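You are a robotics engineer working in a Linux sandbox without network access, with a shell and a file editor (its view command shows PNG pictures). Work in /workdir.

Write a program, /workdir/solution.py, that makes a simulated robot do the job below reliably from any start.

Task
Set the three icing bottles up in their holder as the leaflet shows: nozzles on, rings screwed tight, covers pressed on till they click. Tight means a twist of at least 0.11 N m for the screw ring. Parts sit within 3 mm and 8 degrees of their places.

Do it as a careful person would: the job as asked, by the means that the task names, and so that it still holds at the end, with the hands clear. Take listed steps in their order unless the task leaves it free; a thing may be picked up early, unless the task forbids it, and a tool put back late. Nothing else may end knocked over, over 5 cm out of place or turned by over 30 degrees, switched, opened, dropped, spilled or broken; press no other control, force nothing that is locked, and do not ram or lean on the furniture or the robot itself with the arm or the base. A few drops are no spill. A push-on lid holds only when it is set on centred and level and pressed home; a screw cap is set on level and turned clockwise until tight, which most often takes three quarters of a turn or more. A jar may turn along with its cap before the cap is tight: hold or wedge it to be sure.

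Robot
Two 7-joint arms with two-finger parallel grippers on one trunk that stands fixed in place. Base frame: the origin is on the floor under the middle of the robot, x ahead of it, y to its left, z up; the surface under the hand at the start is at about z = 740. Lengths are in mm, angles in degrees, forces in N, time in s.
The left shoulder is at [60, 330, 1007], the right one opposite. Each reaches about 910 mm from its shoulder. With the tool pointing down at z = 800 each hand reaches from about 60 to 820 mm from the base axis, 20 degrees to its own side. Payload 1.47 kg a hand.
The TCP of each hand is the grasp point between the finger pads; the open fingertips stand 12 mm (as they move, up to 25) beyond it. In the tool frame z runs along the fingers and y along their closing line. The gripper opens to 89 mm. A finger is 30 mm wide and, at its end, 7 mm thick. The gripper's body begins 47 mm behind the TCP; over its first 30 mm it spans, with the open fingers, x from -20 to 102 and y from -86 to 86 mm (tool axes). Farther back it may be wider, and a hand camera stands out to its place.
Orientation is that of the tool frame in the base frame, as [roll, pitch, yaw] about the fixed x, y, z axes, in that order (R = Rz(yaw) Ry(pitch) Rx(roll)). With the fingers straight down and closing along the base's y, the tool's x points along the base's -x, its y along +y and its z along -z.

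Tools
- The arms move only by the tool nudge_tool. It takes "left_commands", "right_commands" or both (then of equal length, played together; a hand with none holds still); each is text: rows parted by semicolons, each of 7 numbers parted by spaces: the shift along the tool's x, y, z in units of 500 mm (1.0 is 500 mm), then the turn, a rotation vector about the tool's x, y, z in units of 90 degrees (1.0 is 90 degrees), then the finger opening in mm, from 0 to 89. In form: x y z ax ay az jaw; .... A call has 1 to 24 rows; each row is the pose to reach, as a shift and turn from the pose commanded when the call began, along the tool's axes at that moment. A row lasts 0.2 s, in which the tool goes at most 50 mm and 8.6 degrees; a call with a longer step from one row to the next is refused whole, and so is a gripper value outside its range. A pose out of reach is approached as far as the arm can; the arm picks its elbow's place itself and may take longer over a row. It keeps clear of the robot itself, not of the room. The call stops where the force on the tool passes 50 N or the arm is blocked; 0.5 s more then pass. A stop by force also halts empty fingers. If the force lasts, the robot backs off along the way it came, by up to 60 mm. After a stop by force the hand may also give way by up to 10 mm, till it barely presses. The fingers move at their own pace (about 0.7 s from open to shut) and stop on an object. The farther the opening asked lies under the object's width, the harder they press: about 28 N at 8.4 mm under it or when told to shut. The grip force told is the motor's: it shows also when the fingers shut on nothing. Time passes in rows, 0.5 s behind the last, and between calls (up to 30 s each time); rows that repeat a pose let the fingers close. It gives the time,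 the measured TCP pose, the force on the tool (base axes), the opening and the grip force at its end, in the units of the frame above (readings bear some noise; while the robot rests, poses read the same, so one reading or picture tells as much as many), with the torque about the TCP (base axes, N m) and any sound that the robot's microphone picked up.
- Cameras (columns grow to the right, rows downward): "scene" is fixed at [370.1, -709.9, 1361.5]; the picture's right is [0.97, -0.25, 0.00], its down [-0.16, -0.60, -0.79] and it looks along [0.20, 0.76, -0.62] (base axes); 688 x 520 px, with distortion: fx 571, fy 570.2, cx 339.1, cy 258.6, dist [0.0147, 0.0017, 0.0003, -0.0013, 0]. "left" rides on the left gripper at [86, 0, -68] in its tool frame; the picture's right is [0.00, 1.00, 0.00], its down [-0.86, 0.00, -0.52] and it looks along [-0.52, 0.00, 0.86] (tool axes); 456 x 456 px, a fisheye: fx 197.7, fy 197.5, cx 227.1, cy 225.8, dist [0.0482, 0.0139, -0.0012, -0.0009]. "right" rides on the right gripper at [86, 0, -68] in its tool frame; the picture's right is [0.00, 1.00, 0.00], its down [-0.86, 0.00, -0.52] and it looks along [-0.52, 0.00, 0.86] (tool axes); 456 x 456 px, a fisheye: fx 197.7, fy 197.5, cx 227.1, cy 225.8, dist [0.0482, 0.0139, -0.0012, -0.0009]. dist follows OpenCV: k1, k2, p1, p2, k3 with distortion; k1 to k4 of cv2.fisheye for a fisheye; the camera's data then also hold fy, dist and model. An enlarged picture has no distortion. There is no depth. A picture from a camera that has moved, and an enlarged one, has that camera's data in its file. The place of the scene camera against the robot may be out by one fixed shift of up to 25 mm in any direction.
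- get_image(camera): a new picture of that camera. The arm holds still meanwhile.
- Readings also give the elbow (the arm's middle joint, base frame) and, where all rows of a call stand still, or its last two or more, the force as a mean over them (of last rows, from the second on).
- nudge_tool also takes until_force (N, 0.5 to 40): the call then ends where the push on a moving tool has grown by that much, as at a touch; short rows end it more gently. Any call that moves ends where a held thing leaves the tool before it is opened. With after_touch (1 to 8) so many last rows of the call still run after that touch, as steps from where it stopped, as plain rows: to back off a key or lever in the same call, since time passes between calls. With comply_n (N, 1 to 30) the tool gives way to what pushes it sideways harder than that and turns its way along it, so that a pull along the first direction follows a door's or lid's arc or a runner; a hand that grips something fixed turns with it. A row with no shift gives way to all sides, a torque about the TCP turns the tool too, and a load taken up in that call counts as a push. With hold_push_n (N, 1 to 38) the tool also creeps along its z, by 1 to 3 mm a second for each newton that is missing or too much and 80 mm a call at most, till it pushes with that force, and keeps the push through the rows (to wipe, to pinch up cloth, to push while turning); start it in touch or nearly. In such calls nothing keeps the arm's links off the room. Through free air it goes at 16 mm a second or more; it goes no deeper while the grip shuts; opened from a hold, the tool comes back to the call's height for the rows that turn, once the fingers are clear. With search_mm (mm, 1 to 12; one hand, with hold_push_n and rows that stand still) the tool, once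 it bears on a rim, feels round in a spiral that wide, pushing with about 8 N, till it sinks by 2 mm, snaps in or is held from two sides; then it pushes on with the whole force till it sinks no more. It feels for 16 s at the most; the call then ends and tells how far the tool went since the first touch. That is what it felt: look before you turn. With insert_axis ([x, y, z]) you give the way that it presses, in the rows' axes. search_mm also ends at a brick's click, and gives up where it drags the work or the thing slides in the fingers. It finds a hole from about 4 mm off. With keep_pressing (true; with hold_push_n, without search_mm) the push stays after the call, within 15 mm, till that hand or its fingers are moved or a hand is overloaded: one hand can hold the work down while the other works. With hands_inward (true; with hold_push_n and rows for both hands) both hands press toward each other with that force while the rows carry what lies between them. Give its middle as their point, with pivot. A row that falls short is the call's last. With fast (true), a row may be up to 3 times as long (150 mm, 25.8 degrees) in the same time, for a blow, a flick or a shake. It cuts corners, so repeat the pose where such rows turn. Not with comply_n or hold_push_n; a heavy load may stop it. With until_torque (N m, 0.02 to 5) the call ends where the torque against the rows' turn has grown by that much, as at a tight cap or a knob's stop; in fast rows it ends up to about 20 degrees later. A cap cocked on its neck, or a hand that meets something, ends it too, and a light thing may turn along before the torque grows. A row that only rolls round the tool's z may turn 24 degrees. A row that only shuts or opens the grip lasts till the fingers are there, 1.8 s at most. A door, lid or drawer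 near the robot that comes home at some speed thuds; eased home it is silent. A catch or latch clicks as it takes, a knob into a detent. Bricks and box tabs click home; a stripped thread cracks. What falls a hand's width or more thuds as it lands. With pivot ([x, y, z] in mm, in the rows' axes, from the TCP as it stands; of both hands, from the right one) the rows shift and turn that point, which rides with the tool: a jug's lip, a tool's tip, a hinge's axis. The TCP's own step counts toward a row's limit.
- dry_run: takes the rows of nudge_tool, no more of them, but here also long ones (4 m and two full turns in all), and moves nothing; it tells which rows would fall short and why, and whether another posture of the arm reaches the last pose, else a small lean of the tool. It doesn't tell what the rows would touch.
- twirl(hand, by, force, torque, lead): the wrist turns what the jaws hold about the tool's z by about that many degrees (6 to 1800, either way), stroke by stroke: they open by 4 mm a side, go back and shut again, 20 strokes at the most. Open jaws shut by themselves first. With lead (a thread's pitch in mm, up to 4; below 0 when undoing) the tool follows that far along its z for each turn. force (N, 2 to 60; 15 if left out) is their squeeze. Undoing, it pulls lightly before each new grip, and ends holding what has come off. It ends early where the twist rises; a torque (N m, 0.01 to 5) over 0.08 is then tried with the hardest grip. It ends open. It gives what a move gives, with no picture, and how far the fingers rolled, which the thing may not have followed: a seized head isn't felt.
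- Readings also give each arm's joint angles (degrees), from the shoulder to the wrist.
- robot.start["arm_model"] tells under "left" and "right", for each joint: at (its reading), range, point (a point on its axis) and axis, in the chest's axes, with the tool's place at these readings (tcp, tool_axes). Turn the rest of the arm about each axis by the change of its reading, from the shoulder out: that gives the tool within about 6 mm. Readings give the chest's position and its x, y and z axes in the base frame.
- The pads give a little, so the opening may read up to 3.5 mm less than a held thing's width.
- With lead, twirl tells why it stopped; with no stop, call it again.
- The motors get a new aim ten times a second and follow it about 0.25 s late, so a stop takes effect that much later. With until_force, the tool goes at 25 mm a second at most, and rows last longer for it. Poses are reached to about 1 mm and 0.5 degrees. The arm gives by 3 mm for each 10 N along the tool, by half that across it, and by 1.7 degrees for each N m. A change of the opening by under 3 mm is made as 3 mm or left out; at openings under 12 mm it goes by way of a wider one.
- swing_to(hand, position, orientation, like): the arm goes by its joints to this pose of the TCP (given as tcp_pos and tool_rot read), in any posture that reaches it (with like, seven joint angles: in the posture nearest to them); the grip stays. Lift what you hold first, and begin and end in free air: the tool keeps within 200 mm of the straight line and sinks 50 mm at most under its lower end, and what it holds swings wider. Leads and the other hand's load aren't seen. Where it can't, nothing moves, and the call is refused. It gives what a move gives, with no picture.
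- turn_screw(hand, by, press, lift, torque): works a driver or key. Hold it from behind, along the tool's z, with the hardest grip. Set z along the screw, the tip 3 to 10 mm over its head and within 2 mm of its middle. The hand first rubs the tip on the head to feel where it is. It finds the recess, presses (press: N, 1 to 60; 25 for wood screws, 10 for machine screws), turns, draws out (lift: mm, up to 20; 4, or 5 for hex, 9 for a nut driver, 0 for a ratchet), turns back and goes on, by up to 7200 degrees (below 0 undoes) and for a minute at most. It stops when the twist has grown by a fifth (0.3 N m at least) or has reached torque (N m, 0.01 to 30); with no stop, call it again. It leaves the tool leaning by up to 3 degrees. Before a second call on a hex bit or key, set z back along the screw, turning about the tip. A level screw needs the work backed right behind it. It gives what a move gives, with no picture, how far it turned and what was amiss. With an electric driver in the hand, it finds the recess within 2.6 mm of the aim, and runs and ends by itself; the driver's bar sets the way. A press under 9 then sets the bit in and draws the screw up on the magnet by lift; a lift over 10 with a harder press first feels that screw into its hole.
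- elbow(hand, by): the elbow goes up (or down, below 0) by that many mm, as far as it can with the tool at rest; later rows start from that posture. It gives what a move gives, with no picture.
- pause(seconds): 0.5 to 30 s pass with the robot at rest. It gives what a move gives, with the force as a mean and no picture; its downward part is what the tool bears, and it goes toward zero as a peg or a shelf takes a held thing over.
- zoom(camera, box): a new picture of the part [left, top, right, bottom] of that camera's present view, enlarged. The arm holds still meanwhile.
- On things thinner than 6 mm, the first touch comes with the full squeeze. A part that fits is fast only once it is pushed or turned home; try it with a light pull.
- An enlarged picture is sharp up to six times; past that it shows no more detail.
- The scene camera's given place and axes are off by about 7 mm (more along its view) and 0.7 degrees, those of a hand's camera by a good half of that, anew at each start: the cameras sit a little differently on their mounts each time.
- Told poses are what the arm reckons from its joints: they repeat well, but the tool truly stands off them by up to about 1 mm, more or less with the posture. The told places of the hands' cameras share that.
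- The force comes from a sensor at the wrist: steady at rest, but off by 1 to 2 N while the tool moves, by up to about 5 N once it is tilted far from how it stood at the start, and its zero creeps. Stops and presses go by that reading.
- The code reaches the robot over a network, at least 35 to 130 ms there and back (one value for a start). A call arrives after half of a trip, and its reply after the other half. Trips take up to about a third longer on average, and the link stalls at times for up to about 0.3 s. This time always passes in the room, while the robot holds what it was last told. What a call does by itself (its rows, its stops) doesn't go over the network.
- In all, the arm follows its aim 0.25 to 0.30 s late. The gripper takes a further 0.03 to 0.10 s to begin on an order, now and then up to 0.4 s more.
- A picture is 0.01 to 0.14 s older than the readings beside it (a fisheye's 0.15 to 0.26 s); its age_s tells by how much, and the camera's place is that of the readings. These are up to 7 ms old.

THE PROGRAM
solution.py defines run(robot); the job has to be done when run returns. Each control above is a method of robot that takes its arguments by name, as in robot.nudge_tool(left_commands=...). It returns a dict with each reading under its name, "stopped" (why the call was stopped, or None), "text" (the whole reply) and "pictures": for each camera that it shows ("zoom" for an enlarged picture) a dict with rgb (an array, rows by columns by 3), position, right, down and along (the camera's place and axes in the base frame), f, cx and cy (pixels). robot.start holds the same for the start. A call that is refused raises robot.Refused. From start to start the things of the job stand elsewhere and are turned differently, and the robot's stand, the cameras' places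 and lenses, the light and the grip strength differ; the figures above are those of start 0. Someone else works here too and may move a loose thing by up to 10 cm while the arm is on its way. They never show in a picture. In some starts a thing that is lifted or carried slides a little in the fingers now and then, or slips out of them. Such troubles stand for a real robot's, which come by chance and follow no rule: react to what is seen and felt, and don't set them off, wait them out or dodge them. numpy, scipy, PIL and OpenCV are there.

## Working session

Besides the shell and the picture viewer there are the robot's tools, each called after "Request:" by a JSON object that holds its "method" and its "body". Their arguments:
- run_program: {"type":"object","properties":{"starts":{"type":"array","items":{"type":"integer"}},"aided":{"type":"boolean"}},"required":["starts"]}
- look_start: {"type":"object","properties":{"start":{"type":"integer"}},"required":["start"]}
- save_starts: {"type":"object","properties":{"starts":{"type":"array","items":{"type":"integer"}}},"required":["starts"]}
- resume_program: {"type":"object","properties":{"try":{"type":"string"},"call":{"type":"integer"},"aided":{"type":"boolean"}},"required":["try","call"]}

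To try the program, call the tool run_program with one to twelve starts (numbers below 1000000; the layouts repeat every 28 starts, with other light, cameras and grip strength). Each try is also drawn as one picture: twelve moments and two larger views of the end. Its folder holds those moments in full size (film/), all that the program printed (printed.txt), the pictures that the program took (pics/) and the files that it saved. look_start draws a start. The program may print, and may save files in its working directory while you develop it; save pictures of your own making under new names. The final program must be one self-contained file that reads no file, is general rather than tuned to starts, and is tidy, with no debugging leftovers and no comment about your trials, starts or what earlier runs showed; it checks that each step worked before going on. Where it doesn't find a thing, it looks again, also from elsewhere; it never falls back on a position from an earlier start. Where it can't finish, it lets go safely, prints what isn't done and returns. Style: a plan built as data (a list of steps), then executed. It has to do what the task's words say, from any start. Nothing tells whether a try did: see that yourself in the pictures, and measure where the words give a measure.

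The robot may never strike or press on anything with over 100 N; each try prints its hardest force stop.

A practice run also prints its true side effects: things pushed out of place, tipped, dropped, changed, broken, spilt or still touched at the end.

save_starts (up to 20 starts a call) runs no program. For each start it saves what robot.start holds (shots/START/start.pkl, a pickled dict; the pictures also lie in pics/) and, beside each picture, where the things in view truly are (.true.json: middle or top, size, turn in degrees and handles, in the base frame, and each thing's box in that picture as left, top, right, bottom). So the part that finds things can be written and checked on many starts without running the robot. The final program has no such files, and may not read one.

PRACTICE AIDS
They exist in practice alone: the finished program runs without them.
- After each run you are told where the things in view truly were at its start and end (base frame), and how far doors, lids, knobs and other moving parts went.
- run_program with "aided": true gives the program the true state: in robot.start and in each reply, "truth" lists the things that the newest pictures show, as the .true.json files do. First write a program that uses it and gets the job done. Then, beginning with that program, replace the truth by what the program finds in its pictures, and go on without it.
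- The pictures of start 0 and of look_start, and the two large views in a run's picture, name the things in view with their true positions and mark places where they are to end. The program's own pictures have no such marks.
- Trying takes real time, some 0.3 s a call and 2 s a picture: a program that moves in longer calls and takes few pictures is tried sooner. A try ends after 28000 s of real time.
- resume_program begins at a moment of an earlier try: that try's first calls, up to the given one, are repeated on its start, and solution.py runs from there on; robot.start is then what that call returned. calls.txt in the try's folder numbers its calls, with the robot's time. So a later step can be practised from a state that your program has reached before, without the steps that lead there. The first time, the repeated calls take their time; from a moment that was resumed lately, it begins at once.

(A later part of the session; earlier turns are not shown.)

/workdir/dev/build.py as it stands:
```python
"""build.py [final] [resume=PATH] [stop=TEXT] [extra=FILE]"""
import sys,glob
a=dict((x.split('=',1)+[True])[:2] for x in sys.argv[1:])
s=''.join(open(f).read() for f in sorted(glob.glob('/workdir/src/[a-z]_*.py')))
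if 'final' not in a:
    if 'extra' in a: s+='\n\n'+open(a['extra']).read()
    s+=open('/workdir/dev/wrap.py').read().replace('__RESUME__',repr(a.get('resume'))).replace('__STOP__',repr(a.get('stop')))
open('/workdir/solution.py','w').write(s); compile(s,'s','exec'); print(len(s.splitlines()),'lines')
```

```bash
cd /workdir && python3 dev/build.py final && python3 dev/lint.py | grep -v "unused local"; awk 'length>120' solution.py; grep -n "open(\|pickle\|truth\|print(" solution.py; rm -rf dev/src_040 && cp -r src dev/src_040 && cp solution.py dev/final_040.py && diff dev/final_034.py solution.py | grep -v '^<' | sed -n 1,220p
```

```text
1830 lines
unused def run
unused global run
1819:            print(f"{label}: {trouble}")
1830:    print("Not done: " + ", ".join(map(str, undone())) if undone() else "All done.")
606,608c606,607
---
> def tint_map(views, tint, grid):
>     """The mean over the views of a tint, at the points of a grid."""
613,614c612,613
---
> def spots(chart, grid, count, size=8.0):
>     """The points of a grid at which small patches of its map stand out most from their surroundings."""
618c617
---
>     return grid[peaks][np.argsort(-blobs[peaks])[:count]]
623,625c622,623
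---
>     grid = table_grid(TABLE + 2 * Holder.half[2])
>     charts = {colour: ndimage.gaussian_filter(tint_map(views, colour, grid), 1.2) for colour in COLOURS}
627c625
---
>     for spot, heading in product(spots(charts["blue"], grid, 10, 5.0), range(0, 360, 3)):
645c643,644
---
>     return np.vstack([spots(tint_map(views, part.tint, table_grid(height)), table_grid(TABLE), count, size)
>                       for height, count, size in levels])
681a681,707
> 
> def leans(step, most=180):
>     """Turns that lean an axis every way, about so many degrees apart."""
>     return [turn(*place(turn(z=heading), (tilt, 0, 0))) for tilt in range(0, most + 1, step)
>             for heading in np.linspace(0, 360, 1 + int(355 / step * np.sin(np.radians(tilt))), endpoint=False)]
> 
> 
> def find_caught(part, holder, views, others):
>     """How a part may be caught on the holder or on a bottle, at any slant: the best score and pose."""
>     grid = place(holder.pose, np.moveaxis(np.mgrid[-172:173:CELL, -88:89:CELL, 8:150:CELL], 0, -1))
>     height, size, coarse = np.mean(part.shape.paint), 8, (leans(20), 2.5)
>     if part.kind == "bottle":
>         height, size, coarse = 34, 12, (leans(10), 3.0)
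>     patch, found = pose_of(height * UP), [(0.0, None)]
>     for spot in spots(tint_map(views, part.tint, grid), grid, 4, size):
>         near = [view for view in views if view.shows(spot[None])[0]]
>         trial = replace(part, pose=pose_of(spot - patch[:3, 3]))
>         for turns, step in (coarse, (leans(6, 18), 1.5)):
>             poses = [trial.pose @ patch @ lean @ np.linalg.inv(patch) for lean in turns]
>             trial.pose = refit(trial, poses, step * (np.indices((9, 9, 9)).T.reshape(81, 9, 3) - 4), ANY_WAY,
>                                near, others)[1]
>         core = trial.middle + 0.93 * (trial.points - trial.middle)
>         clash = np.any([core[:, 2] < TABLE, *(other.shape.contains(local(other.pose, core)) for other in others)], 0)
>         found.append((likeness(trial, near, others) * (1 - clash.mean()) * 0.75 ** part.misses_near(trial.middle),
>                       trial.pose))
>     return max(found, key=lambda find: find[0])
> 
996a1023,1030
>     def aside(self, part):
>         """How to take the part and where to put it, to have it out of the way."""
>         ways = [(self.transfer(part, goal), goal) for spot in self.free_spots(part, 3)
>                 for goal in self.stopovers(part, spot, part.shape.rests[:2])]
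>         if not any(np.isfinite(stance.cost) for stance, _ in ways):
>             raise Trouble(f"no arm can take the {part} away")
>         return min(ways, key=lambda way: way[0].cost)
> 
1219c1253
---
> GLIMPSED, RECOGNISED, PLAIN = 0.2, 0.27, 0.33
1247a1282,1286
>     def base(self, part):
>         """The thing that the part goes onto."""
>         bottle, _, ring, _ = self.stacks[part.colour]
>         return {"bottle": self.holder, "cover": ring}.get(part.kind, bottle)
> 
1352c1391,1392
---
>         """Finds out from the pictures of a survey where everything is. A part that has slipped may hide
>         what it has landed on, so it is looked for before the stacks are checked."""
1354,1363c1394,1397
---
>         lost = [part for part in self.parts.values() if not part.mounted and not self.lies(part, views)]
>         self.locate(lost, views)
>         if fallen := [part for stack in self.stacks.values() for part in self.fallen(stack, views)]:
>             self.locate([part for part in self.parts.values() if part in lost + fallen and not part.mounted], views)
1366a1401,1410
>     def fallen(self, stack, views):
>         """The parts that have come off a stack. The topmost one in place vouches for those under it,
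>         unless it is a ring that is still loose."""
>         for part in [part for part in stack[::-1] if part.mounted]:
>             if not (self.sits(part, views) if part.sunk else self.perches(part, views)):
>                 part.lose()
>                 yield part
>             elif part.kind != "ring" or part.sunk:
>                 return
> 
1392c1436
---
>         return part.pose is not None and likeness(part, views, self.planner.standing(part)) > PLAIN
1394,1396c1438,1439
---
>     def locate(self, lost, views):
>         """Searches for parts: on the table first, then wherever they may have fallen."""
1402c1445,1448
---
>         self.calibrate(views, (3, 2, 1, 0.5))
>         for part in lost[::-1]:
>             if part.lost_at is not None and not self.lies(part, views):
>                 self.track_down(part, views)
1405,1411c1451,1462
---
>         """Looks for a part that doesn't plainly lie on the table: in its seat, then caught anywhere about
>         the holder, then on its top. There it goes by outline alone, since metal mirrors the wood."""
>         if ((part.kind == "bottle" or self.base(part).mounted) and self.perches(part, views)) or part.sunk:
>             return
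>         others = self.planner.standing(part)
>         score, pose = find_caught(part, self.holder, views, others)
>         if score > PLAIN:
>             part.pose = pose
>             return
>         for found in find_all([replace(part, tint=None)], views, others, RECOGNISED, upset=True,
>                               places=lambda *_: place(self.holder.pose, Holder.top_spots)):
>             part.pose = found.pose
1426,1427c1477,1482
---
>         stands straight and low enough. Of a nozzle under its ring, a glimpse will do."""
>         others, seat, (_, nozzle, ring, _) = self.planner.standing(part), self.seat(part), self.stacks[part.colour]
>         if part is nozzle and ring.mounted:
>             part.mounted = support(part.shape, seat, views, others) > GLIMPSED
>             part.pose = seat if part.mounted else part.pose
>             return part.mounted
1437c1492
---
>             part.mounted = tilt_of(part.pose) < 6 and abs(part.pose[2, 3] - seat[2, 3]) < 3.5
1567a1623,1630
>     def put_aside(self, part):
>         """Lifts a part off a bottle, which may disturb what is under it, and puts it on the table."""
>         stance, goal = self.planner.aside(part)
>         self.take(part, stance)
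>         self.rise()
>         self.lay_down(goal)
>         self.surveyed = False
> 
1571,1572d1633
1579c1640
---
>             higher = self.refind(self.base(part), view, 14)
1655c1716,1720
---
>         """Brings a part to its seat, or first to a place from which it can be brought there. Whatever is
>         caught on a bottle has to come off before."""
>         for other in self.planner.standing():
>             if not other.mounted and other.middle[2] > TABLE + 80:
>                 return self.put_aside(other)
```

Request:
{"method": "run_program", "body": {"starts": [176,177,178,179,180,181,182,183,184,185,186,187], "aided": false}}

```text
start 176: the program ran to its end; ended at 830 s after 539 calls; force stops 0; side effects: none; picture: runs/040_start176/film.png
truly, at the start (base frame, mm): bottle holder middle [674.0, -96.0, 755.0], turned -90.0 degrees; icing bottle middle [497.0, 68.0, 791.0], turned -135.0 degrees; round nozzle middle [788.0, 159.0, 758.0], turned 137.0 degrees; icing bottle middle [689.0, 149.0, 791.0], turned 67.0 degrees; star nozzle middle [591.0, -14.0, 759.0], turned 152.0 degrees; icing bottle middle [612.0, 116.0, 791.0], turned 73.0 degrees; grass nozzle middle [428.0, 63.0, 756.0], turned 149.0 degrees; screw ring middle [533.0, -77.0, 753.0], turned 101.0 degrees; nozzle cover middle [458.0, -336.0, 756.0], turned 90.0 degrees; screw ring middle [772.0, -14.0, 753.0], turned 175.0 degrees; nozzle cover middle [447.0, -46.0, 756.0], turned 56.0 degrees; screw ring middle [425.0, -123.0, 753.0], turned 132.0 degrees; nozzle cover middle [511.0, -176.0, 756.0], turned -155.0 degrees; folded blue t-shirt middle [588.0, 371.0, 771.0], turned -89.0 degrees; folded blue t-shirt middle [598.0, 375.0, 750.0],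 turned -91.0 degrees; stitch wheel middle [568.0, -428.0, 763.0], turned -90.0 degrees
truly, at the end (base frame, mm): bottle holder middle [671.0, -97.0, 755.0], turned -90.0 degrees; icing bottle middle [672.0, -12.0, 797.0], turned 137.0 degrees; round nozzle middle [672.0, -12.0, 856.0], turned 4.0 degrees; icing bottle middle [672.0, -96.0, 797.0], turned 173.0 degrees; star nozzle middle [672.0, -96.0, 857.0], turned 66.0 degrees; icing bottle middle [671.0, -181.0, 797.0], turned -106.0 degrees; grass nozzle middle [671.0, -181.0, 854.0], turned 61.0 degrees; screw ring middle [672.0, -12.0, 836.0], turned 58.0 degrees; nozzle cover middle [672.0, -12.0, 864.0], turned 153.0 degrees; screw ring middle [672.0, -96.0, 836.0], turned -1.0 degrees; nozzle cover middle [672.0, -96.0, 864.0], turned 174.0 degrees; screw ring middle [671.0, -181.0, 836.0], turned 42.0 degrees; nozzle cover middle [671.0, -181.0, 864.0], turned -175.0 degrees; edge wheel middle [568.0, -512.0, 763.0], turned -90.0 degrees; stitch wheel middle [568.0, -428.0, 763.0], turned -90.0 degrees; folded blue t-shirt middle [588.0, 371.0, 771.0], turned -89.0 degrees
mount green bottle: the green bottle is not in the fingers as it should be
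All done.

start 177: the program ran to its end; ended at 678 s after 438 calls; force stops 0; side effects: none; picture: runs/040_start177/film.png
truly, at the start (base frame, mm): bottle holder middle [482.0, 50.0, 755.0], turned 160.0 degrees; icing bottle middle [751.0, -27.0, 791.0], turned -76.0 degrees; round nozzle middle [661.0, -214.0, 758.0], turned -141.0 degrees; icing bottle middle [763.0, 56.0, 791.0], turned 144.0 degrees; star nozzle middle [660.0, 41.0, 759.0], turned 134.0 degrees; icing bottle middle [665.0, 120.0, 791.0], turned -166.0 degrees; grass nozzle middle [512.0, 182.0, 756.0], turned -4.0 degrees; screw ring middle [524.0, -316.0, 753.0], turned 109.0 degrees; nozzle cover middle [699.0, -307.0, 756.0], turned 176.0 degrees; screw ring middle [556.0, -199.0, 753.0], turned 101.0 degrees; nozzle cover middle [682.0, -128.0, 756.0], turned -5.0 degrees; screw ring middle [444.0, -206.0, 753.0], turned -56.0 degrees; nozzle cover middle [599.0, -118.0, 756.0], turned -28.0 degrees; folded blue t-shirt middle [588.0, 370.0, 771.0], turned -89.0 degrees; stitch wheel middle [568.0, -428.0, 763.0], turned -90.0 degrees; folded blue t-shirt middle [598.0, 374.0, 750.0], turned -91.0 degrees
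truly, at the end (base frame, mm): bottle holder middle [483.0, 51.0, 755.0], turned 160.0 degrees; icing bottle middle [562.0, 21.0, 797.0], turned 65.0 degrees; round nozzle middle [562.0, 20.0, 856.0], turned -16.0 degrees; icing bottle middle [483.0, 50.0, 797.0], turned 4.0 degrees; star nozzle middle [483.0, 50.0, 857.0], turned -8.0 degrees; icing bottle middle [403.0, 80.0, 797.0], turned 79.0 degrees; grass nozzle middle [403.0, 79.0, 854.0], turned -147.0 degrees; screw ring middle [562.0, 21.0, 836.0], turned -170.0 degrees; nozzle cover middle [562.0, 21.0, 864.0], turned -107.0 degrees; screw ring middle [483.0, 50.0, 836.0], turned -85.0 degrees; nozzle cover middle [483.0, 50.0, 864.0], turned -86.0 degrees; screw ring middle [403.0, 80.0, 836.0], turned 99.0 degrees; nozzle cover middle [403.0, 80.0, 864.0], turned -171.0 degrees; edge wheel middle [568.0, -512.0, 763.0], turned -90.0 degrees; stitch wheel middle [568.0, -428.0, 763.0], turned -90.0 degrees; folded blue t-shirt middle [588.0, 370.0, 771.0], turned -89.0 degrees
All done.

start 178: the program ran to its end; ended at 865 s after 579 calls; force stops 0; side effects: none; picture: runs/040_start178/film.png
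truly, at the start (base frame, mm): bottle holder middle [657.0, -23.0, 755.0], turned 96.0 degrees; icing bottle middle [648.0, 247.0, 791.0], turned 7.0 degrees; round nozzle middle [617.0, 154.0, 758.0], turned 159.0 degrees; icing bottle middle [516.0, 171.0, 791.0], turned 160.0 degrees; star nozzle middle [472.0, 55.0, 759.0], turned 65.0 degrees; icing bottle middle [703.0, 174.0, 791.0], turned 175.0 degrees; grass nozzle middle [568.0, 69.0, 756.0], turned -73.0 degrees; screw ring middle [541.0, -12.0, 753.0], turned 2.0 degrees; nozzle cover middle [467.0, -186.0, 756.0], turned 90.0 degrees; screw ring middle [653.0, -216.0, 753.0], turned 85.0 degrees; nozzle cover middle [469.0, -62.0, 756.0], turned -57.0 degrees; screw ring middle [755.0, 47.0, 753.0], turned -173.0 degrees; nozzle cover middle [778.0, -94.0, 756.0], turned 14.0 degrees; stitch wheel middle [568.0, -328.0, 763.0], turned -90.0 degrees; edge wheel middle [568.0, -412.0, 763.0], turned -90.0 degrees; wavy wheel middle [658.0, -328.0, 763.0], turned -90.0 degrees
truly, at the end (base frame, mm): bottle holder middle [657.0, -23.0, 755.0], turned 97.0 degrees; icing bottle middle [667.0, -107.0, 797.0], turned 163.0 degrees; round nozzle middle [666.0, -107.0, 856.0], turned -3.0 degrees; icing bottle middle [657.0, -23.0, 797.0], turned 37.0 degrees; star nozzle middle [657.0, -22.0, 857.0], turned -116.0 degrees; icing bottle middle [648.0, 61.0, 797.0], turned -37.0 degrees; grass nozzle middle [648.0, 61.0, 854.0], turned 60.0 degrees; screw ring middle [667.0, -107.0, 836.0], turned 158.0 degrees; nozzle cover middle [667.0, -107.0, 864.0], turned -161.0 degrees; screw ring middle [657.0, -23.0, 836.0], turned -114.0 degrees; nozzle cover middle [657.0, -23.0, 864.0], turned -172.0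 degrees; screw ring middle [648.0, 61.0, 836.0], turned 21.0 degrees; nozzle cover middle [648.0, 61.0, 864.0], turned 125.0 degrees; folded blue t-shirt middle [588.0, 471.0, 771.0], turned -89.0 degrees; edge wheel middle [568.0, -412.0, 763.0], turned -90.0 degrees; folded blue t-shirt middle [598.0, 475.0, 750.0], turned -91.0 degrees
mount red round: the round nozzle is not where it was
All done.

start 179: the program ran to its end; ended at 824 s after 536 calls; force stops 0; side effects: none; picture: runs/040_start179/film.png
truly, at the start (base frame, mm): bottle holder middle [642.0, 19.0, 755.0], turned -84.0 degrees; icing bottle middle [747.0, -33.0, 791.0], turned -169.0 degrees; round nozzle middle [743.0, 125.0, 758.0], turned 155.0 degrees; icing bottle middle [674.0, 202.0, 791.0], turned -20.0 degrees; star nozzle middle [532.0, 259.0, 759.0], turned 117.0 degrees; icing bottle middle [473.0, 75.0, 791.0], turned -112.0 degrees; grass nozzle middle [551.0, 197.0, 756.0], turned 7.0 degrees; screw ring middle [765.0, -102.0, 753.0], turned 146.0 degrees; nozzle cover middle [498.0, -25.0, 756.0], turned 79.0 degrees; screw ring middle [547.0, 129.0, 753.0], turned -71.0 degrees; nozzle cover middle [425.0, -44.0, 756.0], turned 88.0 degrees; screw ring middle [724.0, -242.0, 753.0], turned 3.0 degrees; nozzle cover middle [531.0, -135.0, 756.0], turned 163.0 degrees; stitch wheel middle [568.0, -328.0, 763.0], turned -90.0 degrees; folded blue t-shirt middle [588.0, 470.0, 771.0], turned -89.0 degrees; folded blue t-shirt middle [598.0, 474.0, 750.0], turned -91.0 degrees
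truly, at the end (base frame, mm): bottle holder middle [640.0, 19.0, 755.0], turned -86.0 degrees; icing bottle middle [634.0, 103.0, 797.0], turned 3.0 degrees; round nozzle middle [634.0, 103.0, 856.0], turned -80.0 degrees; icing bottle middle [640.0, 19.0, 797.0], turned -145.0 degrees; star nozzle middle [640.0, 20.0, 857.0], turned 8.0 degrees; icing bottle middle [645.0, -66.0, 797.0], turned 109.0 degrees; grass nozzle middle [645.0, -66.0, 854.0], turned -100.0 degrees; screw ring middle [634.0, 103.0, 836.0], turned -71.0 degrees; nozzle cover middle [634.0, 103.0, 864.0], turned 160.0 degrees; screw ring middle [640.0, 19.0, 836.0], turned 75.0 degrees; nozzle cover middle [640.0, 19.0, 864.0], turned -162.0 degrees; screw ring middle [645.0, -66.0, 836.0], turned -150.0 degrees; nozzle cover middle [645.0, -66.0, 864.0], turned -142.0 degrees; folded blue t-shirt middle [588.0, 470.0, 771.0], turned -89.0 degrees; edge wheel middle [568.0, -412.0, 763.0], turned -90.0 degrees; folded blue t-shirt middle [598.0, 474.0, 750.0], turned -91.0 degrees
mount red ring: the red ring is not where it was
All done.

start 180: the program ran to its end; ended at 732 s after 501 calls; force stops 0; side effects: none; picture: runs/040_start180/film.png
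truly, at the start (base frame, mm): bottle holder middle [638.0, -99.0, 755.0], turned -9.0 degrees; icing bottle middle [489.0, 15.0, 791.0], turned -95.0 degrees; round nozzle middle [434.0, 81.0, 758.0], turned -74.0 degrees; icing bottle middle [517.0, 87.0, 791.0], turned 37.0 degrees; star nozzle middle [407.0, -37.0, 759.0], turned 97.0 degrees; icing bottle middle [592.0, 145.0, 791.0], turned -159.0 degrees; grass nozzle middle [432.0, 26.0, 756.0], turned -8.0 degrees; screw ring middle [595.0, -262.0, 753.0], turned -25.0 degrees; nozzle cover middle [402.0, -337.0, 756.0], turned 170.0 degrees; screw ring middle [724.0, 69.0, 753.0], turned 112.0 degrees; nozzle cover middle [361.0, -204.0, 756.0], turned 43.0 degrees; screw ring middle [344.0, -18.0, 753.0], turned -58.0 degrees; nozzle cover middle [597.0, 33.0, 756.0], turned 135.0 degrees; stitch wheel middle [518.0, -378.0, 763.0], turned -90.0 degrees; folded blue t-shirt middle [538.0, 421.0, 771.0], turned -89.0 degrees; folded blue t-shirt middle [548.0, 425.0, 750.0], turned -91.0 degrees
truly, at the end (base frame, mm): bottle holder middle [638.0, -99.0, 755.0], turned -9.0 degrees; icing bottle middle [553.0, -87.0, 797.0], turned 79.0 degrees; round nozzle middle [553.0, -87.0, 856.0], turned 26.0 degrees; icing bottle middle [637.0, -100.0, 797.0], turned -153.0 degrees; star nozzle middle [636.0, -100.0, 857.0], turned -77.0 degrees; icing bottle middle [722.0, -111.0, 797.0], turned -17.0 degrees; grass nozzle middle [722.0, -111.0, 854.0], turned 151.0 degrees; screw ring middle [553.0, -87.0, 836.0], turned 165.0 degrees; nozzle cover middle [553.0, -87.0, 864.0], turned 142.0 degrees; screw ring middle [637.0, -100.0, 836.0], turned -93.0 degrees; nozzle cover middle [637.0, -100.0, 864.0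], turned 86.0 degrees; screw ring middle [722.0, -111.0, 836.0], turned -7.0 degrees; nozzle cover middle [722.0, -111.0, 864.0], turned -104.0 degrees; edge wheel middle [518.0, -462.0, 763.0], turned -90.0 degrees; folded blue t-shirt middle [538.0, 421.0, 771.0], turned -89.0 degrees; stitch wheel middle [518.0, -378.0, 763.0], turned -90.0 degrees
mount green ring: the green ring is not where it was
All done.

start 181: the program ran to its end; ended at 785 s after 484 calls; force stops 0; side effects: none; picture: runs/040_start181/film.png
truly, at the start (base frame, mm): bottle holder middle [619.0, 107.0, 755.0], turned 92.0 degrees; icing bottle middle [462.0, 141.0, 791.0], turned -8.0 degrees; round nozzle middle [693.0, 168.0, 758.0], turned 87.0 degrees; icing bottle middle [464.0, 291.0, 791.0], turned 73.0 degrees; star nozzle middle [661.0, 287.0, 759.0], turned 4.0 degrees; icing bottle middle [381.0, 204.0, 791.0], turned 133.0 degrees; grass nozzle middle [579.0, -173.0, 756.0], turned -78.0 degrees; screw ring middle [473.0, -233.0, 753.0], turned 164.0 degrees; nozzle cover middle [721.0, 22.0, 756.0], turned 78.0 degrees; screw ring middle [664.0, -127.0, 753.0], turned -31.0 degrees; nozzle cover middle [699.0, -210.0, 756.0], turned 86.0 degrees; screw ring middle [392.0, -79.0, 753.0], turned 54.0 degrees; nozzle cover middle [524.0, 48.0, 756.0], turned -70.0 degrees; stitch wheel middle [518.0, -328.0, 763.0], turned -90.0 degrees; wavy wheel middle [608.0, -328.0, 763.0], turned -90.0 degrees; edge wheel middle [518.0, -412.0, 763.0], turned -90.0 degrees
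truly, at the end (base frame, mm): bottle holder middle [619.0, 108.0, 755.0], turned 91.0 degrees; icing bottle middle [621.0, 24.0, 797.0], turned 166.0 degrees; round nozzle middle [621.0, 24.0, 856.0], turned -158.0 degrees; icing bottle middle [619.0, 108.0, 797.0], turned -114.0 degrees; star nozzle middle [619.0, 108.0, 857.0], turned -169.0 degrees; icing bottle middle [618.0, 193.0, 797.0], turned -50.0 degrees; grass nozzle middle [618.0, 193.0, 854.0], turned 144.0 degrees; screw ring middle [621.0, 24.0, 836.0], turned -52.0 degrees; nozzle cover middle [621.0, 24.0, 864.0], turned -124.0 degrees; screw ring middle [619.0, 108.0, 836.0], turned 126.0 degrees; nozzle cover middle [619.0, 108.0, 864.0], turned 172.0 degrees; screw ring middle [618.0, 193.0, 836.0], turned -113.0 degrees; nozzle cover middle [618.0, 193.0, 864.0], turned 174.0 degrees; folded blue t-shirt middle [538.0, 471.0, 771.0], turned -89.0 degrees; edge wheel middle [518.0, -412.0, 763.0], turned -90.0 degrees; folded blue t-shirt middle [548.0, 475.0, 750.0], turned -91.0 degrees
All done.

start 182: the program ran to its end; ended at 770 s after 501 calls; force stops 0; side effects: none; picture: runs/040_start182/film.png
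truly, at the start (base frame, mm): bottle holder middle [651.0, 50.0, 755.0], turned -89.0 degrees; icing bottle middle [765.0, 171.0, 791.0], turned 3.0 degrees; round nozzle middle [452.0, 68.0, 758.0], turned 147.0 degrees; icing bottle middle [543.0, 252.0, 791.0], turned 144.0 degrees; star nozzle middle [439.0, -25.0, 759.0], turned -163.0 degrees; icing bottle middle [681.0, 236.0, 791.0], turned -14.0 degrees; grass nozzle middle [539.0, -45.0, 756.0], turned -176.0 degrees; screw ring middle [534.0, 70.0, 753.0], turned -148.0 degrees; nozzle cover middle [401.0, -192.0, 756.0], turned -82.0 degrees; screw ring middle [498.0, -136.0, 753.0], turned 74.0 degrees; nozzle cover middle [783.0, -146.0, 756.0], turned 47.0 degrees; screw ring middle [343.0, -50.0, 753.0], turned 64.0 degrees; nozzle cover middle [745.0, -40.0, 756.0], turned 51.0 degrees; stitch wheel middle [568.0, -278.0, 763.0], turned -90.0 degrees; edge wheel middle [568.0, -362.0, 763.0], turned -90.0 degrees; wavy wheel middle [658.0, -278.0, 763.0], turned -90.0 degrees
truly, at the end (base frame, mm): bottle holder middle [650.0, 50.0, 755.0], turned -89.0 degrees; icing bottle middle [650.0, 135.0, 797.0], turned 175.0 degrees; round nozzle middle [650.0, 135.0, 856.0], turned -86.0 degrees; icing bottle middle [650.0, 51.0, 797.0], turned -10.0 degrees; star nozzle middle [650.0, 51.0, 857.0], turned 15.0 degrees; icing bottle middle [651.0, -34.0, 797.0], turned 162.0 degrees; grass nozzle middle [650.0, -34.0, 854.0], turned 135.0 degrees; screw ring middle [650.0, 135.0, 836.0], turned 10.0 degrees; nozzle cover middle [650.0, 135.0, 864.0], turned 168.0 degrees; screw ring middle [650.0, 51.0, 836.0], turned -110.0 degrees; nozzle cover middle [650.0, 51.0, 864.0], turned -178.0 degrees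; screw ring middle [651.0, -34.0, 836.0], turned -60.0 degrees; nozzle cover middle [651.0, -34.0, 864.0], turned -168.0 degrees; folded blue t-shirt middle [588.0, 521.0, 771.0], turned -89.0 degrees; folded blue t-shirt middle [598.0, 525.0, 750.0], turned -91.0 degrees; edge wheel middle [568.0, -362.0, 763.0], turned -90.0 degrees
All done.

start 183: the program ran to its end; ended at 757 s after 501 calls; force stops 0; side effects: none; picture: runs/040_start183/film.png
truly, at the start (base frame, mm): bottle holder middle [643.0, 68.0, 755.0], turned -95.0 degrees; icing bottle middle [775.0, 324.0, 791.0], turned -170.0 degrees; round nozzle middle [668.0, 321.0, 758.0], turned 83.0 degrees; icing bottle middle [528.0, -3.0, 791.0], turned -84.0 degrees; star nozzle middle [728.0, 9.0, 759.0], turned 22.0 degrees; icing bottle middle [632.0, 253.0, 791.0], turned -4.0 degrees; grass nozzle middle [759.0, 209.0, 756.0], turned 169.0 degrees; screw ring middle [579.0, -127.0, 753.0], turned 50.0 degrees; nozzle cover middle [437.0, -41.0, 756.0], turned -74.0 degrees; screw ring middle [387.0, -125.0, 753.0], turned 123.0 degrees; nozzle cover middle [721.0, -182.0, 756.0], turned 121.0 degrees; screw ring middle [564.0, 293.0, 753.0], turned 120.0 degrees; nozzle cover middle [750.0, -87.0, 756.0], turned -110.0 degrees; stitch wheel middle [568.0, -278.0, 763.0], turned -90.0 degrees; wavy wheel middle [658.0, -278.0, 763.0], turned -90.0 degrees; edge wheel middle [568.0, -362.0, 763.0], turned -90.0 degrees
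truly, at the end (base frame, mm): bottle holder middle [642.0, 68.0, 755.0], turned -95.0 degrees; icing bottle middle [650.0, 152.0, 797.0], turned 6.0 degrees; round nozzle middle [650.0, 151.0, 856.0], turned 18.0 degrees; icing bottle middle [642.0, 67.0, 797.0], turned 79.0 degrees; icing bottle middle [635.0, -17.0, 797.0], turned -156.0 degrees; grass nozzle middle [635.0, -17.0, 854.0], turned -13.0 degrees; screw ring middle [650.0, 152.0, 836.0], turned -133.0 degrees; nozzle cover middle [650.0, 152.0, 864.0], turned 169.0 degrees; screw ring middle [642.0, 67.0, 836.0], turned 2.0 degrees; nozzle cover middle [642.0, 67.0, 864.0], turned 160.0 degrees; screw ring middle [635.0, -17.0, 836.0], turned -92.0 degrees; nozzle cover middle [635.0, -17.0, 864.0], turned 158.0 degrees; folded blue t-shirt middle [588.0, 520.0, 771.0], turned -89.0 degrees; folded blue t-shirt middle [598.0, 524.0, 750.0], turned -91.0 degrees; edge wheel middle [568.0, -362.0, 763.0], turned -90.0 degrees
truly, parts that move: light switch rocker turns from -7 (shut) to 7 (open) degrees: 7 at the start, 7 to 7 on the way, 7 at the end
mount blue star: the star nozzle is not where it was
All done.

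start 184: the program ran to its end; ended at 724 s after 491 calls; force stops 0; side effects: none; picture: runs/040_start184/film.png
truly, at the start (base frame, mm): bottle holder middle [673.0, -74.0, 755.0], turned -93.0 degrees; icing bottle middle [655.0, 117.0, 791.0], turned 73.0 degrees; round nozzle middle [425.0, 164.0, 758.0], turned 82.0 degrees; icing bottle middle [557.0, -8.0, 791.0], turned 131.0 degrees; star nozzle middle [640.0, -238.0, 759.0], turned -103.0 degrees; icing bottle middle [740.0, 158.0, 791.0], turned 173.0 degrees; grass nozzle middle [430.0, 118.0, 756.0], turned 78.0 degrees; screw ring middle [769.0, 6.0, 753.0], turned 15.0 degrees; nozzle cover middle [444.0, -162.0, 756.0], turned -166.0 degrees; screw ring middle [357.0, -221.0, 753.0], turned 102.0 degrees; nozzle cover middle [500.0, -294.0, 756.0], turned -148.0 degrees; screw ring middle [505.0, -156.0, 753.0], turned -178.0 degrees; nozzle cover middle [501.0, -95.0, 756.0], turned -87.0 degrees; folded blue t-shirt middle [588.0, 371.0, 771.0], turned -89.0 degrees; folded blue t-shirt middle [598.0, 375.0, 750.0], turned -91.0 degrees; stitch wheel middle [568.0, -428.0, 763.0], turned -90.0 degrees
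truly, at the end (base frame, mm): bottle holder middle [672.0, -74.0, 755.0], turned -93.0 degrees; icing bottle middle [676.0, 10.0, 797.0], turned -95.0 degrees; round nozzle middle [676.0, 10.0, 856.0], turned -116.0 degrees; icing bottle middle [671.0, -74.0, 797.0], turned -23.0 degrees; star nozzle middle [671.0, -73.0, 857.0], turned -116.0 degrees; icing bottle middle [668.0, -159.0, 797.0], turned -40.0 degrees; grass nozzle middle [668.0, -158.0, 854.0], turned -46.0 degrees; screw ring middle [676.0, 10.0, 836.0], turned -153.0 degrees; nozzle cover middle [676.0, 10.0, 864.0], turned 162.0 degrees; screw ring middle [671.0, -74.0, 836.0], turned -157.0 degrees; nozzle cover middle [671.0, -74.0, 864.0], turned 160.0 degrees; screw ring middle [668.0, -159.0, 836.0], turned 44.0 degrees; nozzle cover middle [668.0, -159.0, 864.0], turned -176.0 degrees; edge wheel middle [568.0, -512.0, 763.0], turned -90.0 degrees; stitch wheel middle [568.0, -428.0, 763.0], turned -90.0 degrees; folded blue t-shirt middle [588.0, 371.0, 771.0], turned -89.0 degrees
truly, parts that move: light switch rocker turns from -7 (shut) to 7 (open) degrees: 7 at the start, 7 to 7 on the way, 7 at the end
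All done.

start 185: the program ran to its end; ended at 877 s after 584 calls; force stops 0; side effects: none; picture: runs/040_start185/film.png
truly, at the start (base frame, mm): bottle holder middle [649.0, 90.0, 755.0], turned -93.0 degrees; icing bottle middle [627.0, 357.0, 791.0], turned 81.0 degrees; round nozzle middle [645.0, 288.0, 758.0], turned 118.0 degrees; icing bottle middle [746.0, 339.0, 791.0], turned 46.0 degrees; star nozzle middle [446.0, 247.0, 759.0], turned -121.0 degrees; icing bottle middle [758.0, 223.0, 791.0], turned 13.0 degrees; grass nozzle middle [560.0, 123.0, 756.0], turned 150.0 degrees; screw ring middle [770.0, -26.0, 753.0], turned 12.0 degrees; nozzle cover middle [646.0, -135.0, 756.0], turned -96.0 degrees; screw ring middle [744.0, 57.0, 753.0], turned 74.0 degrees; nozzle cover middle [513.0, -25.0, 756.0], turned -53.0 degrees; screw ring middle [547.0, 66.0, 753.0], turned -163.0 degrees; nozzle cover middle [729.0, -135.0, 756.0], turned 18.0 degrees; stitch wheel middle [568.0, -228.0, 763.0], turned -90.0 degrees; wavy wheel middle [658.0, -228.0, 763.0], turned -90.0 degrees; edge wheel middle [568.0, -312.0, 763.0], turned -90.0 degrees
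truly, at the end (base frame, mm): bottle holder middle [647.0, 91.0, 755.0], turned -94.0 degrees; icing bottle middle [652.0, 175.0, 797.0], turned -14.0 degrees; round nozzle middle [651.0, 175.0, 856.0], turned -80.0 degrees; icing bottle middle [647.0, 90.0, 797.0], turned -152.0 degrees; star nozzle middle [648.0, 90.0, 857.0], turned 55.0 degrees; icing bottle middle [642.0, 6.0, 797.0], turned 152.0 degrees; grass nozzle middle [642.0, 5.0, 854.0], turned -12.0 degrees; screw ring middle [652.0, 175.0, 836.0], turned -113.0 degrees; nozzle cover middle [652.0, 175.0, 864.0], turned 172.0 degrees; screw ring middle [647.0, 90.0, 836.0], turned -110.0 degrees; nozzle cover middle [647.0, 90.0, 864.0], turned 157.0 degrees; screw ring middle [642.0, 6.0, 836.0], turned -7.0 degrees; nozzle cover middle [642.0, 6.0, 864.0], turned -124.0 degrees; short dowel straw middle [550.0, -709.0, 789.0], turned 90.0 degrees; folded blue t-shirt middle [588.0, 571.0, 771.0], turned -89.0 degrees; centre rod middle [596.0, -709.0, 838.0], turned 90.0 degrees
mount red ring: the blue ring is not where it was
mount green cover: the green cover is not where it was
All done.

start 186: the program ran to its end; ended at 687 s after 457 calls; force stops 0; side effects: none; picture: runs/040_start186/film.png
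truly, at the start (base frame, mm): bottle holder middle [567.0, 52.0, 755.0], turned 93.0 degrees; icing bottle middle [670.0, -131.0, 791.0], turned -115.0 degrees; round nozzle middle [412.0, -184.0, 758.0], turned 180.0 degrees; icing bottle middle [720.0, 46.0, 791.0], turned -169.0 degrees; star nozzle middle [541.0, 239.0, 759.0], turned -167.0 degrees; icing bottle middle [458.0, 186.0, 791.0], turned 30.0 degrees; grass nozzle middle [677.0, 169.0, 756.0], turned 51.0 degrees; screw ring middle [458.0, 35.0, 753.0], turned 10.0 degrees; nozzle cover middle [575.0, -180.0, 756.0], turned 115.0 degrees; screw ring middle [716.0, -60.0, 753.0], turned 63.0 degrees; nozzle cover middle [501.0, -285.0, 756.0], turned -175.0 degrees; screw ring middle [376.0, -89.0, 753.0], turned 85.0 degrees; nozzle cover middle [476.0, -202.0, 756.0], turned -160.0 degrees; folded blue t-shirt middle [538.0, 421.0, 771.0], turned -89.0 degrees; folded blue t-shirt middle [548.0, 425.0, 750.0], turned -91.0 degrees; stitch wheel middle [518.0, -378.0, 763.0], turned -90.0 degrees
truly, at the end (base frame, mm): bottle holder middle [567.0, 52.0, 755.0], turned 93.0 degrees; icing bottle middle [571.0, -33.0, 797.0], turned 78.0 degrees; round nozzle middle [571.0, -33.0, 856.0], turned 104.0 degrees; icing bottle middle [567.0, 52.0, 797.0], turned 7.0 degrees; star nozzle middle [567.0, 52.0, 857.0], turned 99.0 degrees; icing bottle middle [564.0, 137.0, 797.0], turned 171.0 degrees; grass nozzle middle [563.0, 137.0, 854.0], turned -167.0 degrees; screw ring middle [571.0, -33.0, 836.0], turned -113.0 degrees; nozzle cover middle [571.0, -33.0, 864.0], turned -78.0 degrees; screw ring middle [567.0, 52.0, 836.0], turned -16.0 degrees; nozzle cover middle [567.0, 52.0, 864.0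], turned 175.0 degrees; screw ring middle [564.0, 137.0, 836.0], turned -134.0 degrees; nozzle cover middle [564.0, 137.0, 864.0], turned 158.0 degrees; edge wheel middle [518.0, -462.0, 763.0], turned -90.0 degrees; folded blue t-shirt middle [538.0, 421.0, 771.0], turned -89.0 degrees; stitch wheel middle [518.0, -378.0, 763.0], turned -90.0 degrees
All done.

start 187: the program ran to its end; ended at 662 s after 433 calls; force stops 0; side effects: none; picture: runs/040_start187/film.png
truly, at the start (base frame, mm): bottle holder middle [413.0, 113.0, 755.0], turned 93.0 degrees; icing bottle middle [754.0, 378.0, 791.0], turned -153.0 degrees; round nozzle middle [668.0, 168.0, 758.0], turned 25.0 degrees; icing bottle middle [643.0, 100.0, 791.0], turned 107.0 degrees; star nozzle middle [742.0, 150.0, 759.0], turned -97.0 degrees; icing bottle middle [626.0, 286.0, 791.0], turned -94.0 degrees; grass nozzle middle [445.0, 321.0, 756.0], turned 153.0 degrees; screw ring middle [589.0, -125.0, 753.0], turned 19.0 degrees; nozzle cover middle [751.0, 5.0, 756.0], turned 92.0 degrees; screw ring middle [723.0, 72.0, 753.0], turned 139.0 degrees; nozzle cover middle [588.0, 181.0, 756.0], turned 165.0 degrees; screw ring middle [666.0, -135.0, 753.0], turned -150.0 degrees; nozzle cover middle [460.0, -131.0, 756.0], turned -140.0 degrees; folded blue t-shirt middle [588.0, 571.0, 771.0], turned -89.0 degrees; stitch wheel middle [568.0, -228.0, 763.0], turned -90.0 degrees; folded blue t-shirt middle [598.0, 575.0, 750.0], turned -91.0 degrees
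truly, at the end (base frame, mm): bottle holder middle [410.0, 115.0, 755.0], turned 94.0 degrees; icing bottle middle [416.0, 30.0, 797.0], turned -17.0 degrees; round nozzle middle [416.0, 30.0, 856.0], turned 160.0 degrees; icing bottle middle [410.0, 116.0, 797.0], turned -77.0 degrees; star nozzle middle [410.0, 116.0, 857.0], turned 19.0 degrees; icing bottle middle [404.0, 200.0, 797.0], turned 35.0 degrees; grass nozzle middle [403.0, 200.0, 854.0], turned -136.0 degrees; screw ring middle [416.0, 30.0, 836.0], turned -84.0 degrees; nozzle cover middle [416.0, 30.0, 864.0], turned -117.0 degrees; screw ring middle [410.0, 116.0, 836.0], turned -75.0 degrees; nozzle cover middle [410.0, 116.0, 864.0], turned 32.0 degrees; screw ring middle [404.0, 200.0, 836.0], turned 26.0 degrees; nozzle cover middle [404.0, 200.0, 864.0], turned 27.0 degrees; folded blue t-shirt middle [588.0, 571.0, 771.0], turned -89.0 degrees; folded blue t-shirt middle [598.0, 575.0, 750.0], turned -91.0 degrees; edge wheel middle [568.0, -312.0, 763.0], turned -90.0 degrees
All done.
```

View /workdir/runs/040_start183/film.png

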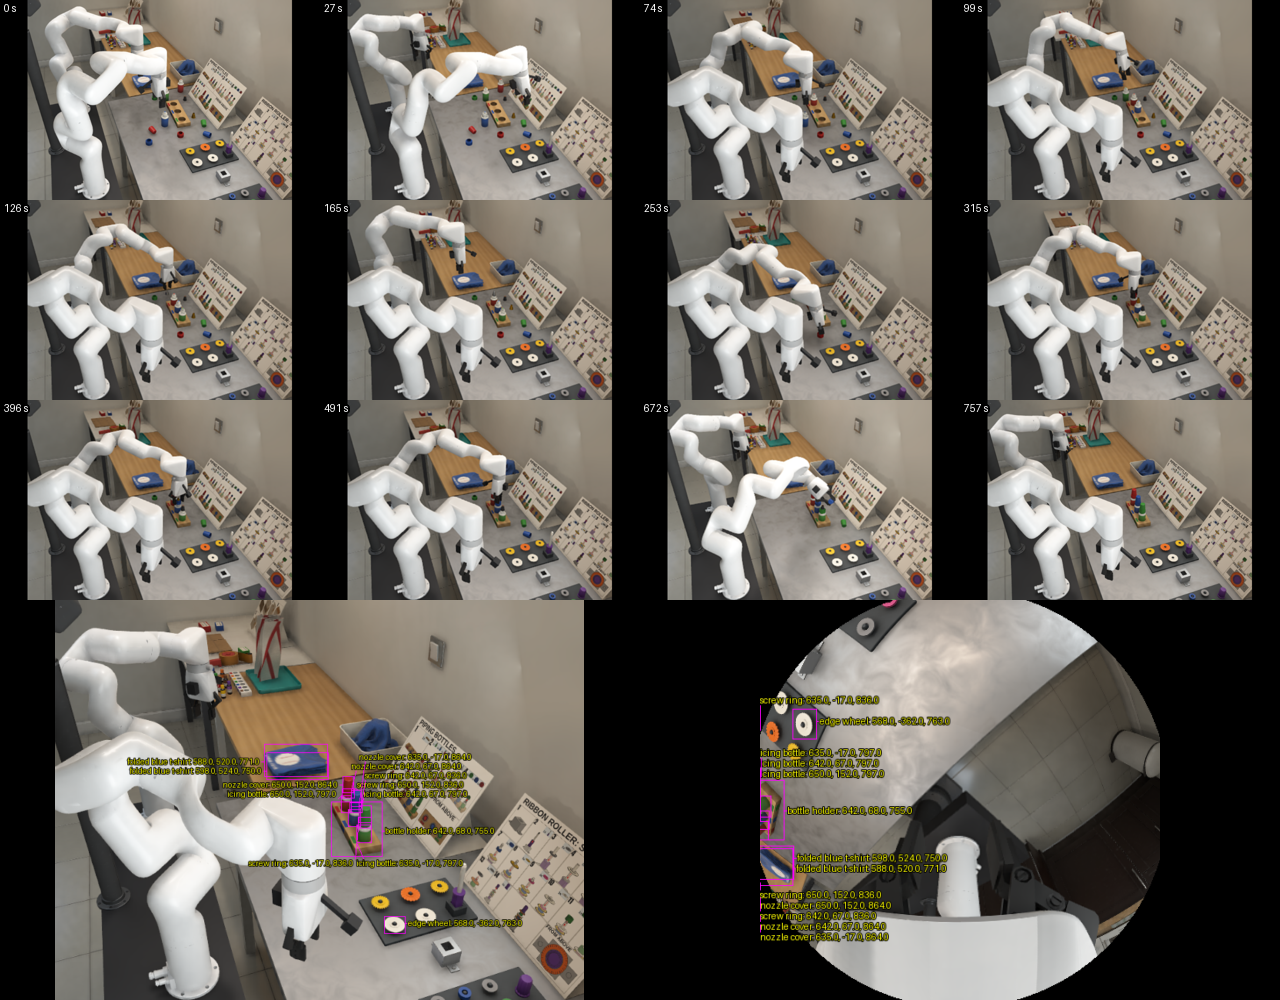

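```bash
cd /workdir && ls runs/040_start183 runs/040_start183/film && ls runs/040_start183/pics | wc -l && ls runs/040_start183/pics | tail -8 && cat dev/lastpics.py dev/ends.py dev/pm.py; head -5 runs/040_start183/calls.txt | cut -c1-200
```

```text
runs/040_start183:
calls.txt
film
film.png
pics
printed.txt
solution.py

runs/040_start183/film:
00_0s.png
01_27s.png
02_74s.png
03_99s.png
04_126s.png
05_165s.png
06_253s.png
07_315s.png
08_396s.png
09_491s.png
10_672s.png
11_757s.png
270
543_zoom.json
543_zoom.png
546_zoom.json
546_zoom.png
547_zoom.json
547_zoom.png
548_zoom.json
548_zoom.png
import sys,glob,cv2,numpy as np,re
run=sys.argv[1]; rows=[]
for s in sys.argv[2:]:
    fs=sorted(glob.glob(f'/workdir/runs/{run}_start{s}/pics/*zoom.png'),key=lambda f:int(re.findall(r'(\d+)_zoom',f)[0]))
    t=[]
    for f in (fs[-1],fs[-4],fs[-13],fs[-16]):
        im=cv2.resize(cv2.imread(f),(340,340),interpolation=cv2.INTER_AREA); cv2.putText(im,s,(5,22),0,0.8,(0,255,255),2); t.append(im)
    rows.append(np.hstack(t))
cv2.imwrite('/tmp/m.png',np.vstack(rows))
import sys,glob,cv2,numpy as np
run=sys.argv[1]; tiles=[]
for d in sorted(glob.glob(f'/workdir/runs/{run}_start*')):
    f=sorted(glob.glob(d+'/film/*.png'))[-1]; im=cv2.imread(f)
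    im=cv2.resize(im,(480,363),interpolation=cv2.INTER_AREA)
    cv2.putText(im,d.split('start')[-1],(5,22),0,0.8,(0,255,255),2); tiles.append(im)
while len(tiles)%4: tiles.append(tiles[0]*0)
cv2.imwrite('/tmp/m.png',np.vstack([np.hstack(tiles[i:i+4]) for i in range(0,len(tiles),4)]))
import cv2,numpy as np,glob,re,sys
d=f'/workdir/runs/{sys.argv[1]}/pics/'; lo,hi=int(sys.argv[2]),int(sys.argv[3]); size=int(sys.argv[4]) if len(sys.argv)>4 else 260
fs=sorted((int(re.findall(r'(\d+)_zoom',f)[0]),f) for f in glob.glob(d+'*zoom.png'))
t=[]
for n,f in fs:
    if lo<=n<=hi:
        im=cv2.resize(cv2.imread(f),(size,size),interpolation=cv2.INTER_AREA); cv2.putText(im,str(n),(5,22),0,0.7,(0,255,255),2); t.append(im)
c=max(1,1600//size)
t+=[np.zeros_like(t[0])]*(-len(t)%c)
cv2.imwrite('/tmp/m.png',np.vstack([np.hstack(t[i:i+c]) for i in range(0,len(t),c)]))
1 3.8 s swing_to
2 5.0 s swing_to
3 5.1 s zoom
4 5.3 s zoom
5 7.5 s swing_to
```

```bash
cd /workdir && ls runs/040_start183/pics | grep png | sed 's/_zoom.png//' | tr '\n' ' '; python3 dev/pm.py 040_start183 400 505 300
```

```text
000_left.png 000_right.png 000_scene.png 004 005 007 008 011 012 014 015 019 020 022 023 026 027 029 030 034 036 042 046 053 056 058 063 068 074 077 079 084 089 095 097 100 104 109 114 117 119 123 124 125 127 128 129 131 132 133 136 137 138 141 142 143 146 147 148 150 151 152 154 155 156 160 162 166 171 176 179 181 185 189 195 197 199 204 208 214 218 268 281 283 287 291 297 300 351 364 366 370 374 380 384 436 449 451 455 460 470 472 474 478 484 493 495 497 501 506 514 516 517 518 520 521 522 524 525 526 528 529 530 533 534 535 537 538 539 541 542 543 546 547 548 
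```

View /tmp/m.png

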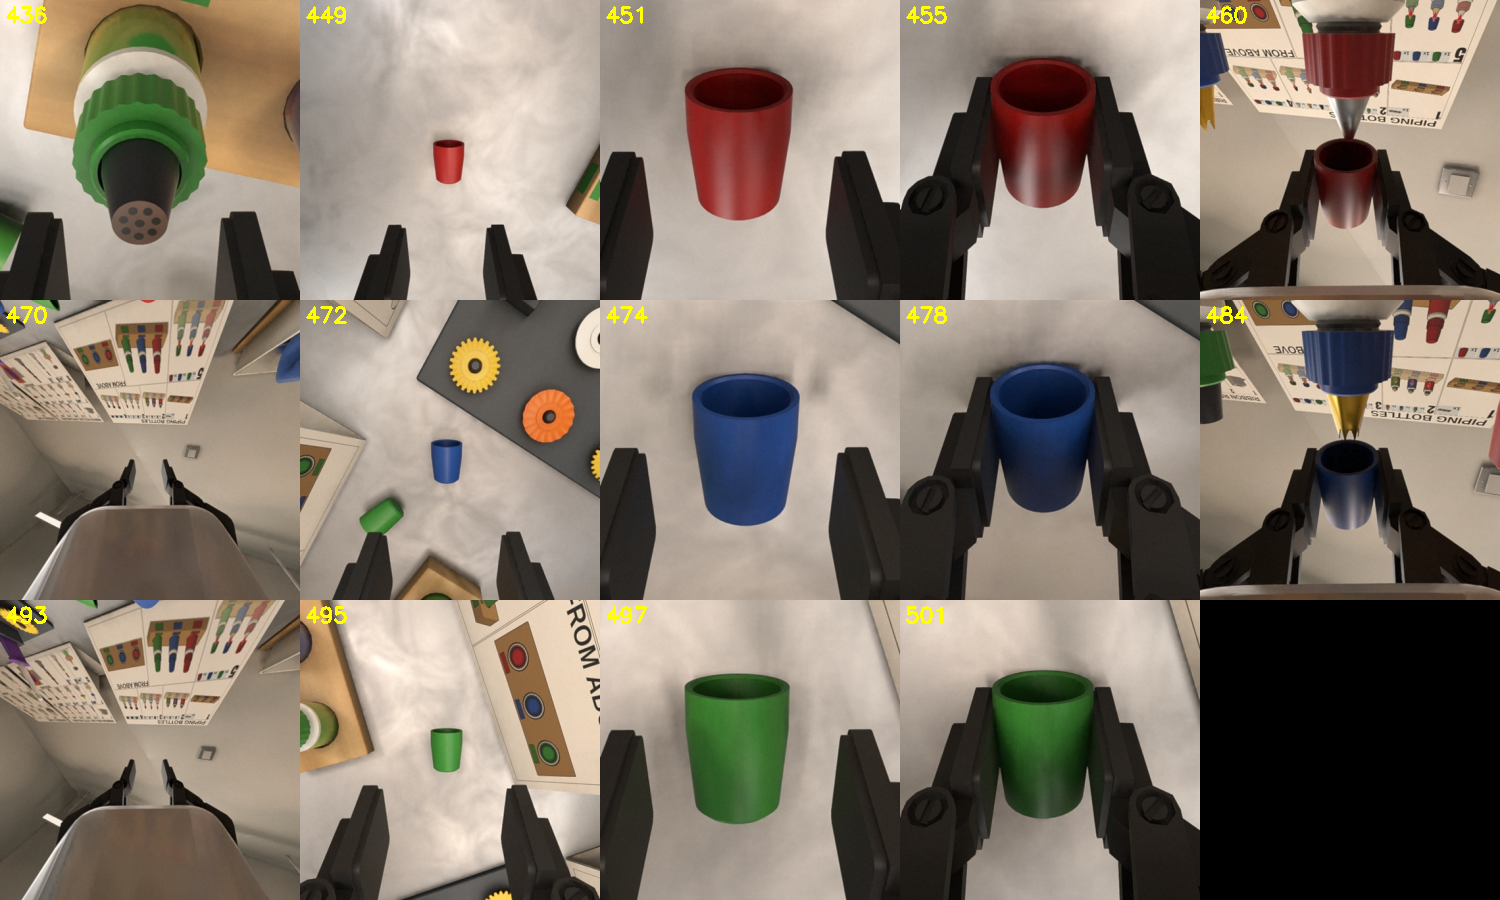

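```bash
cd /workdir && python3 - <<'EOF'
import glob,cv2,numpy as np,re
t=[]
for s in range(176,188):
    fs=sorted(glob.glob(f'runs/040_start{s}/pics/*zoom.png'),key=lambda f:int(re.findall(r'(\d+)_zoom',f)[0]))
    im=cv2.resize(cv2.imread(fs[-1]),(300,300),interpolation=cv2.INTER_AREA); cv2.putText(im,str(s),(5,22),0,0.8,(0,255,255),2); t.append(im)
cv2.imwrite('/tmp/e.png',np.vstack([np.hstack(t[i:i+4]) for i in range(0,12,4)]))
EOF
python3 dev/pm.py 040_start176 74 112 220; grep -il "thud\|crack" runs/040_*/calls.txt runs/040_*/printed.txt; cmp solution.py dev/final_040.py && cmp solution.py runs/040_start176/solution.py && echo same
```

```text
same
```

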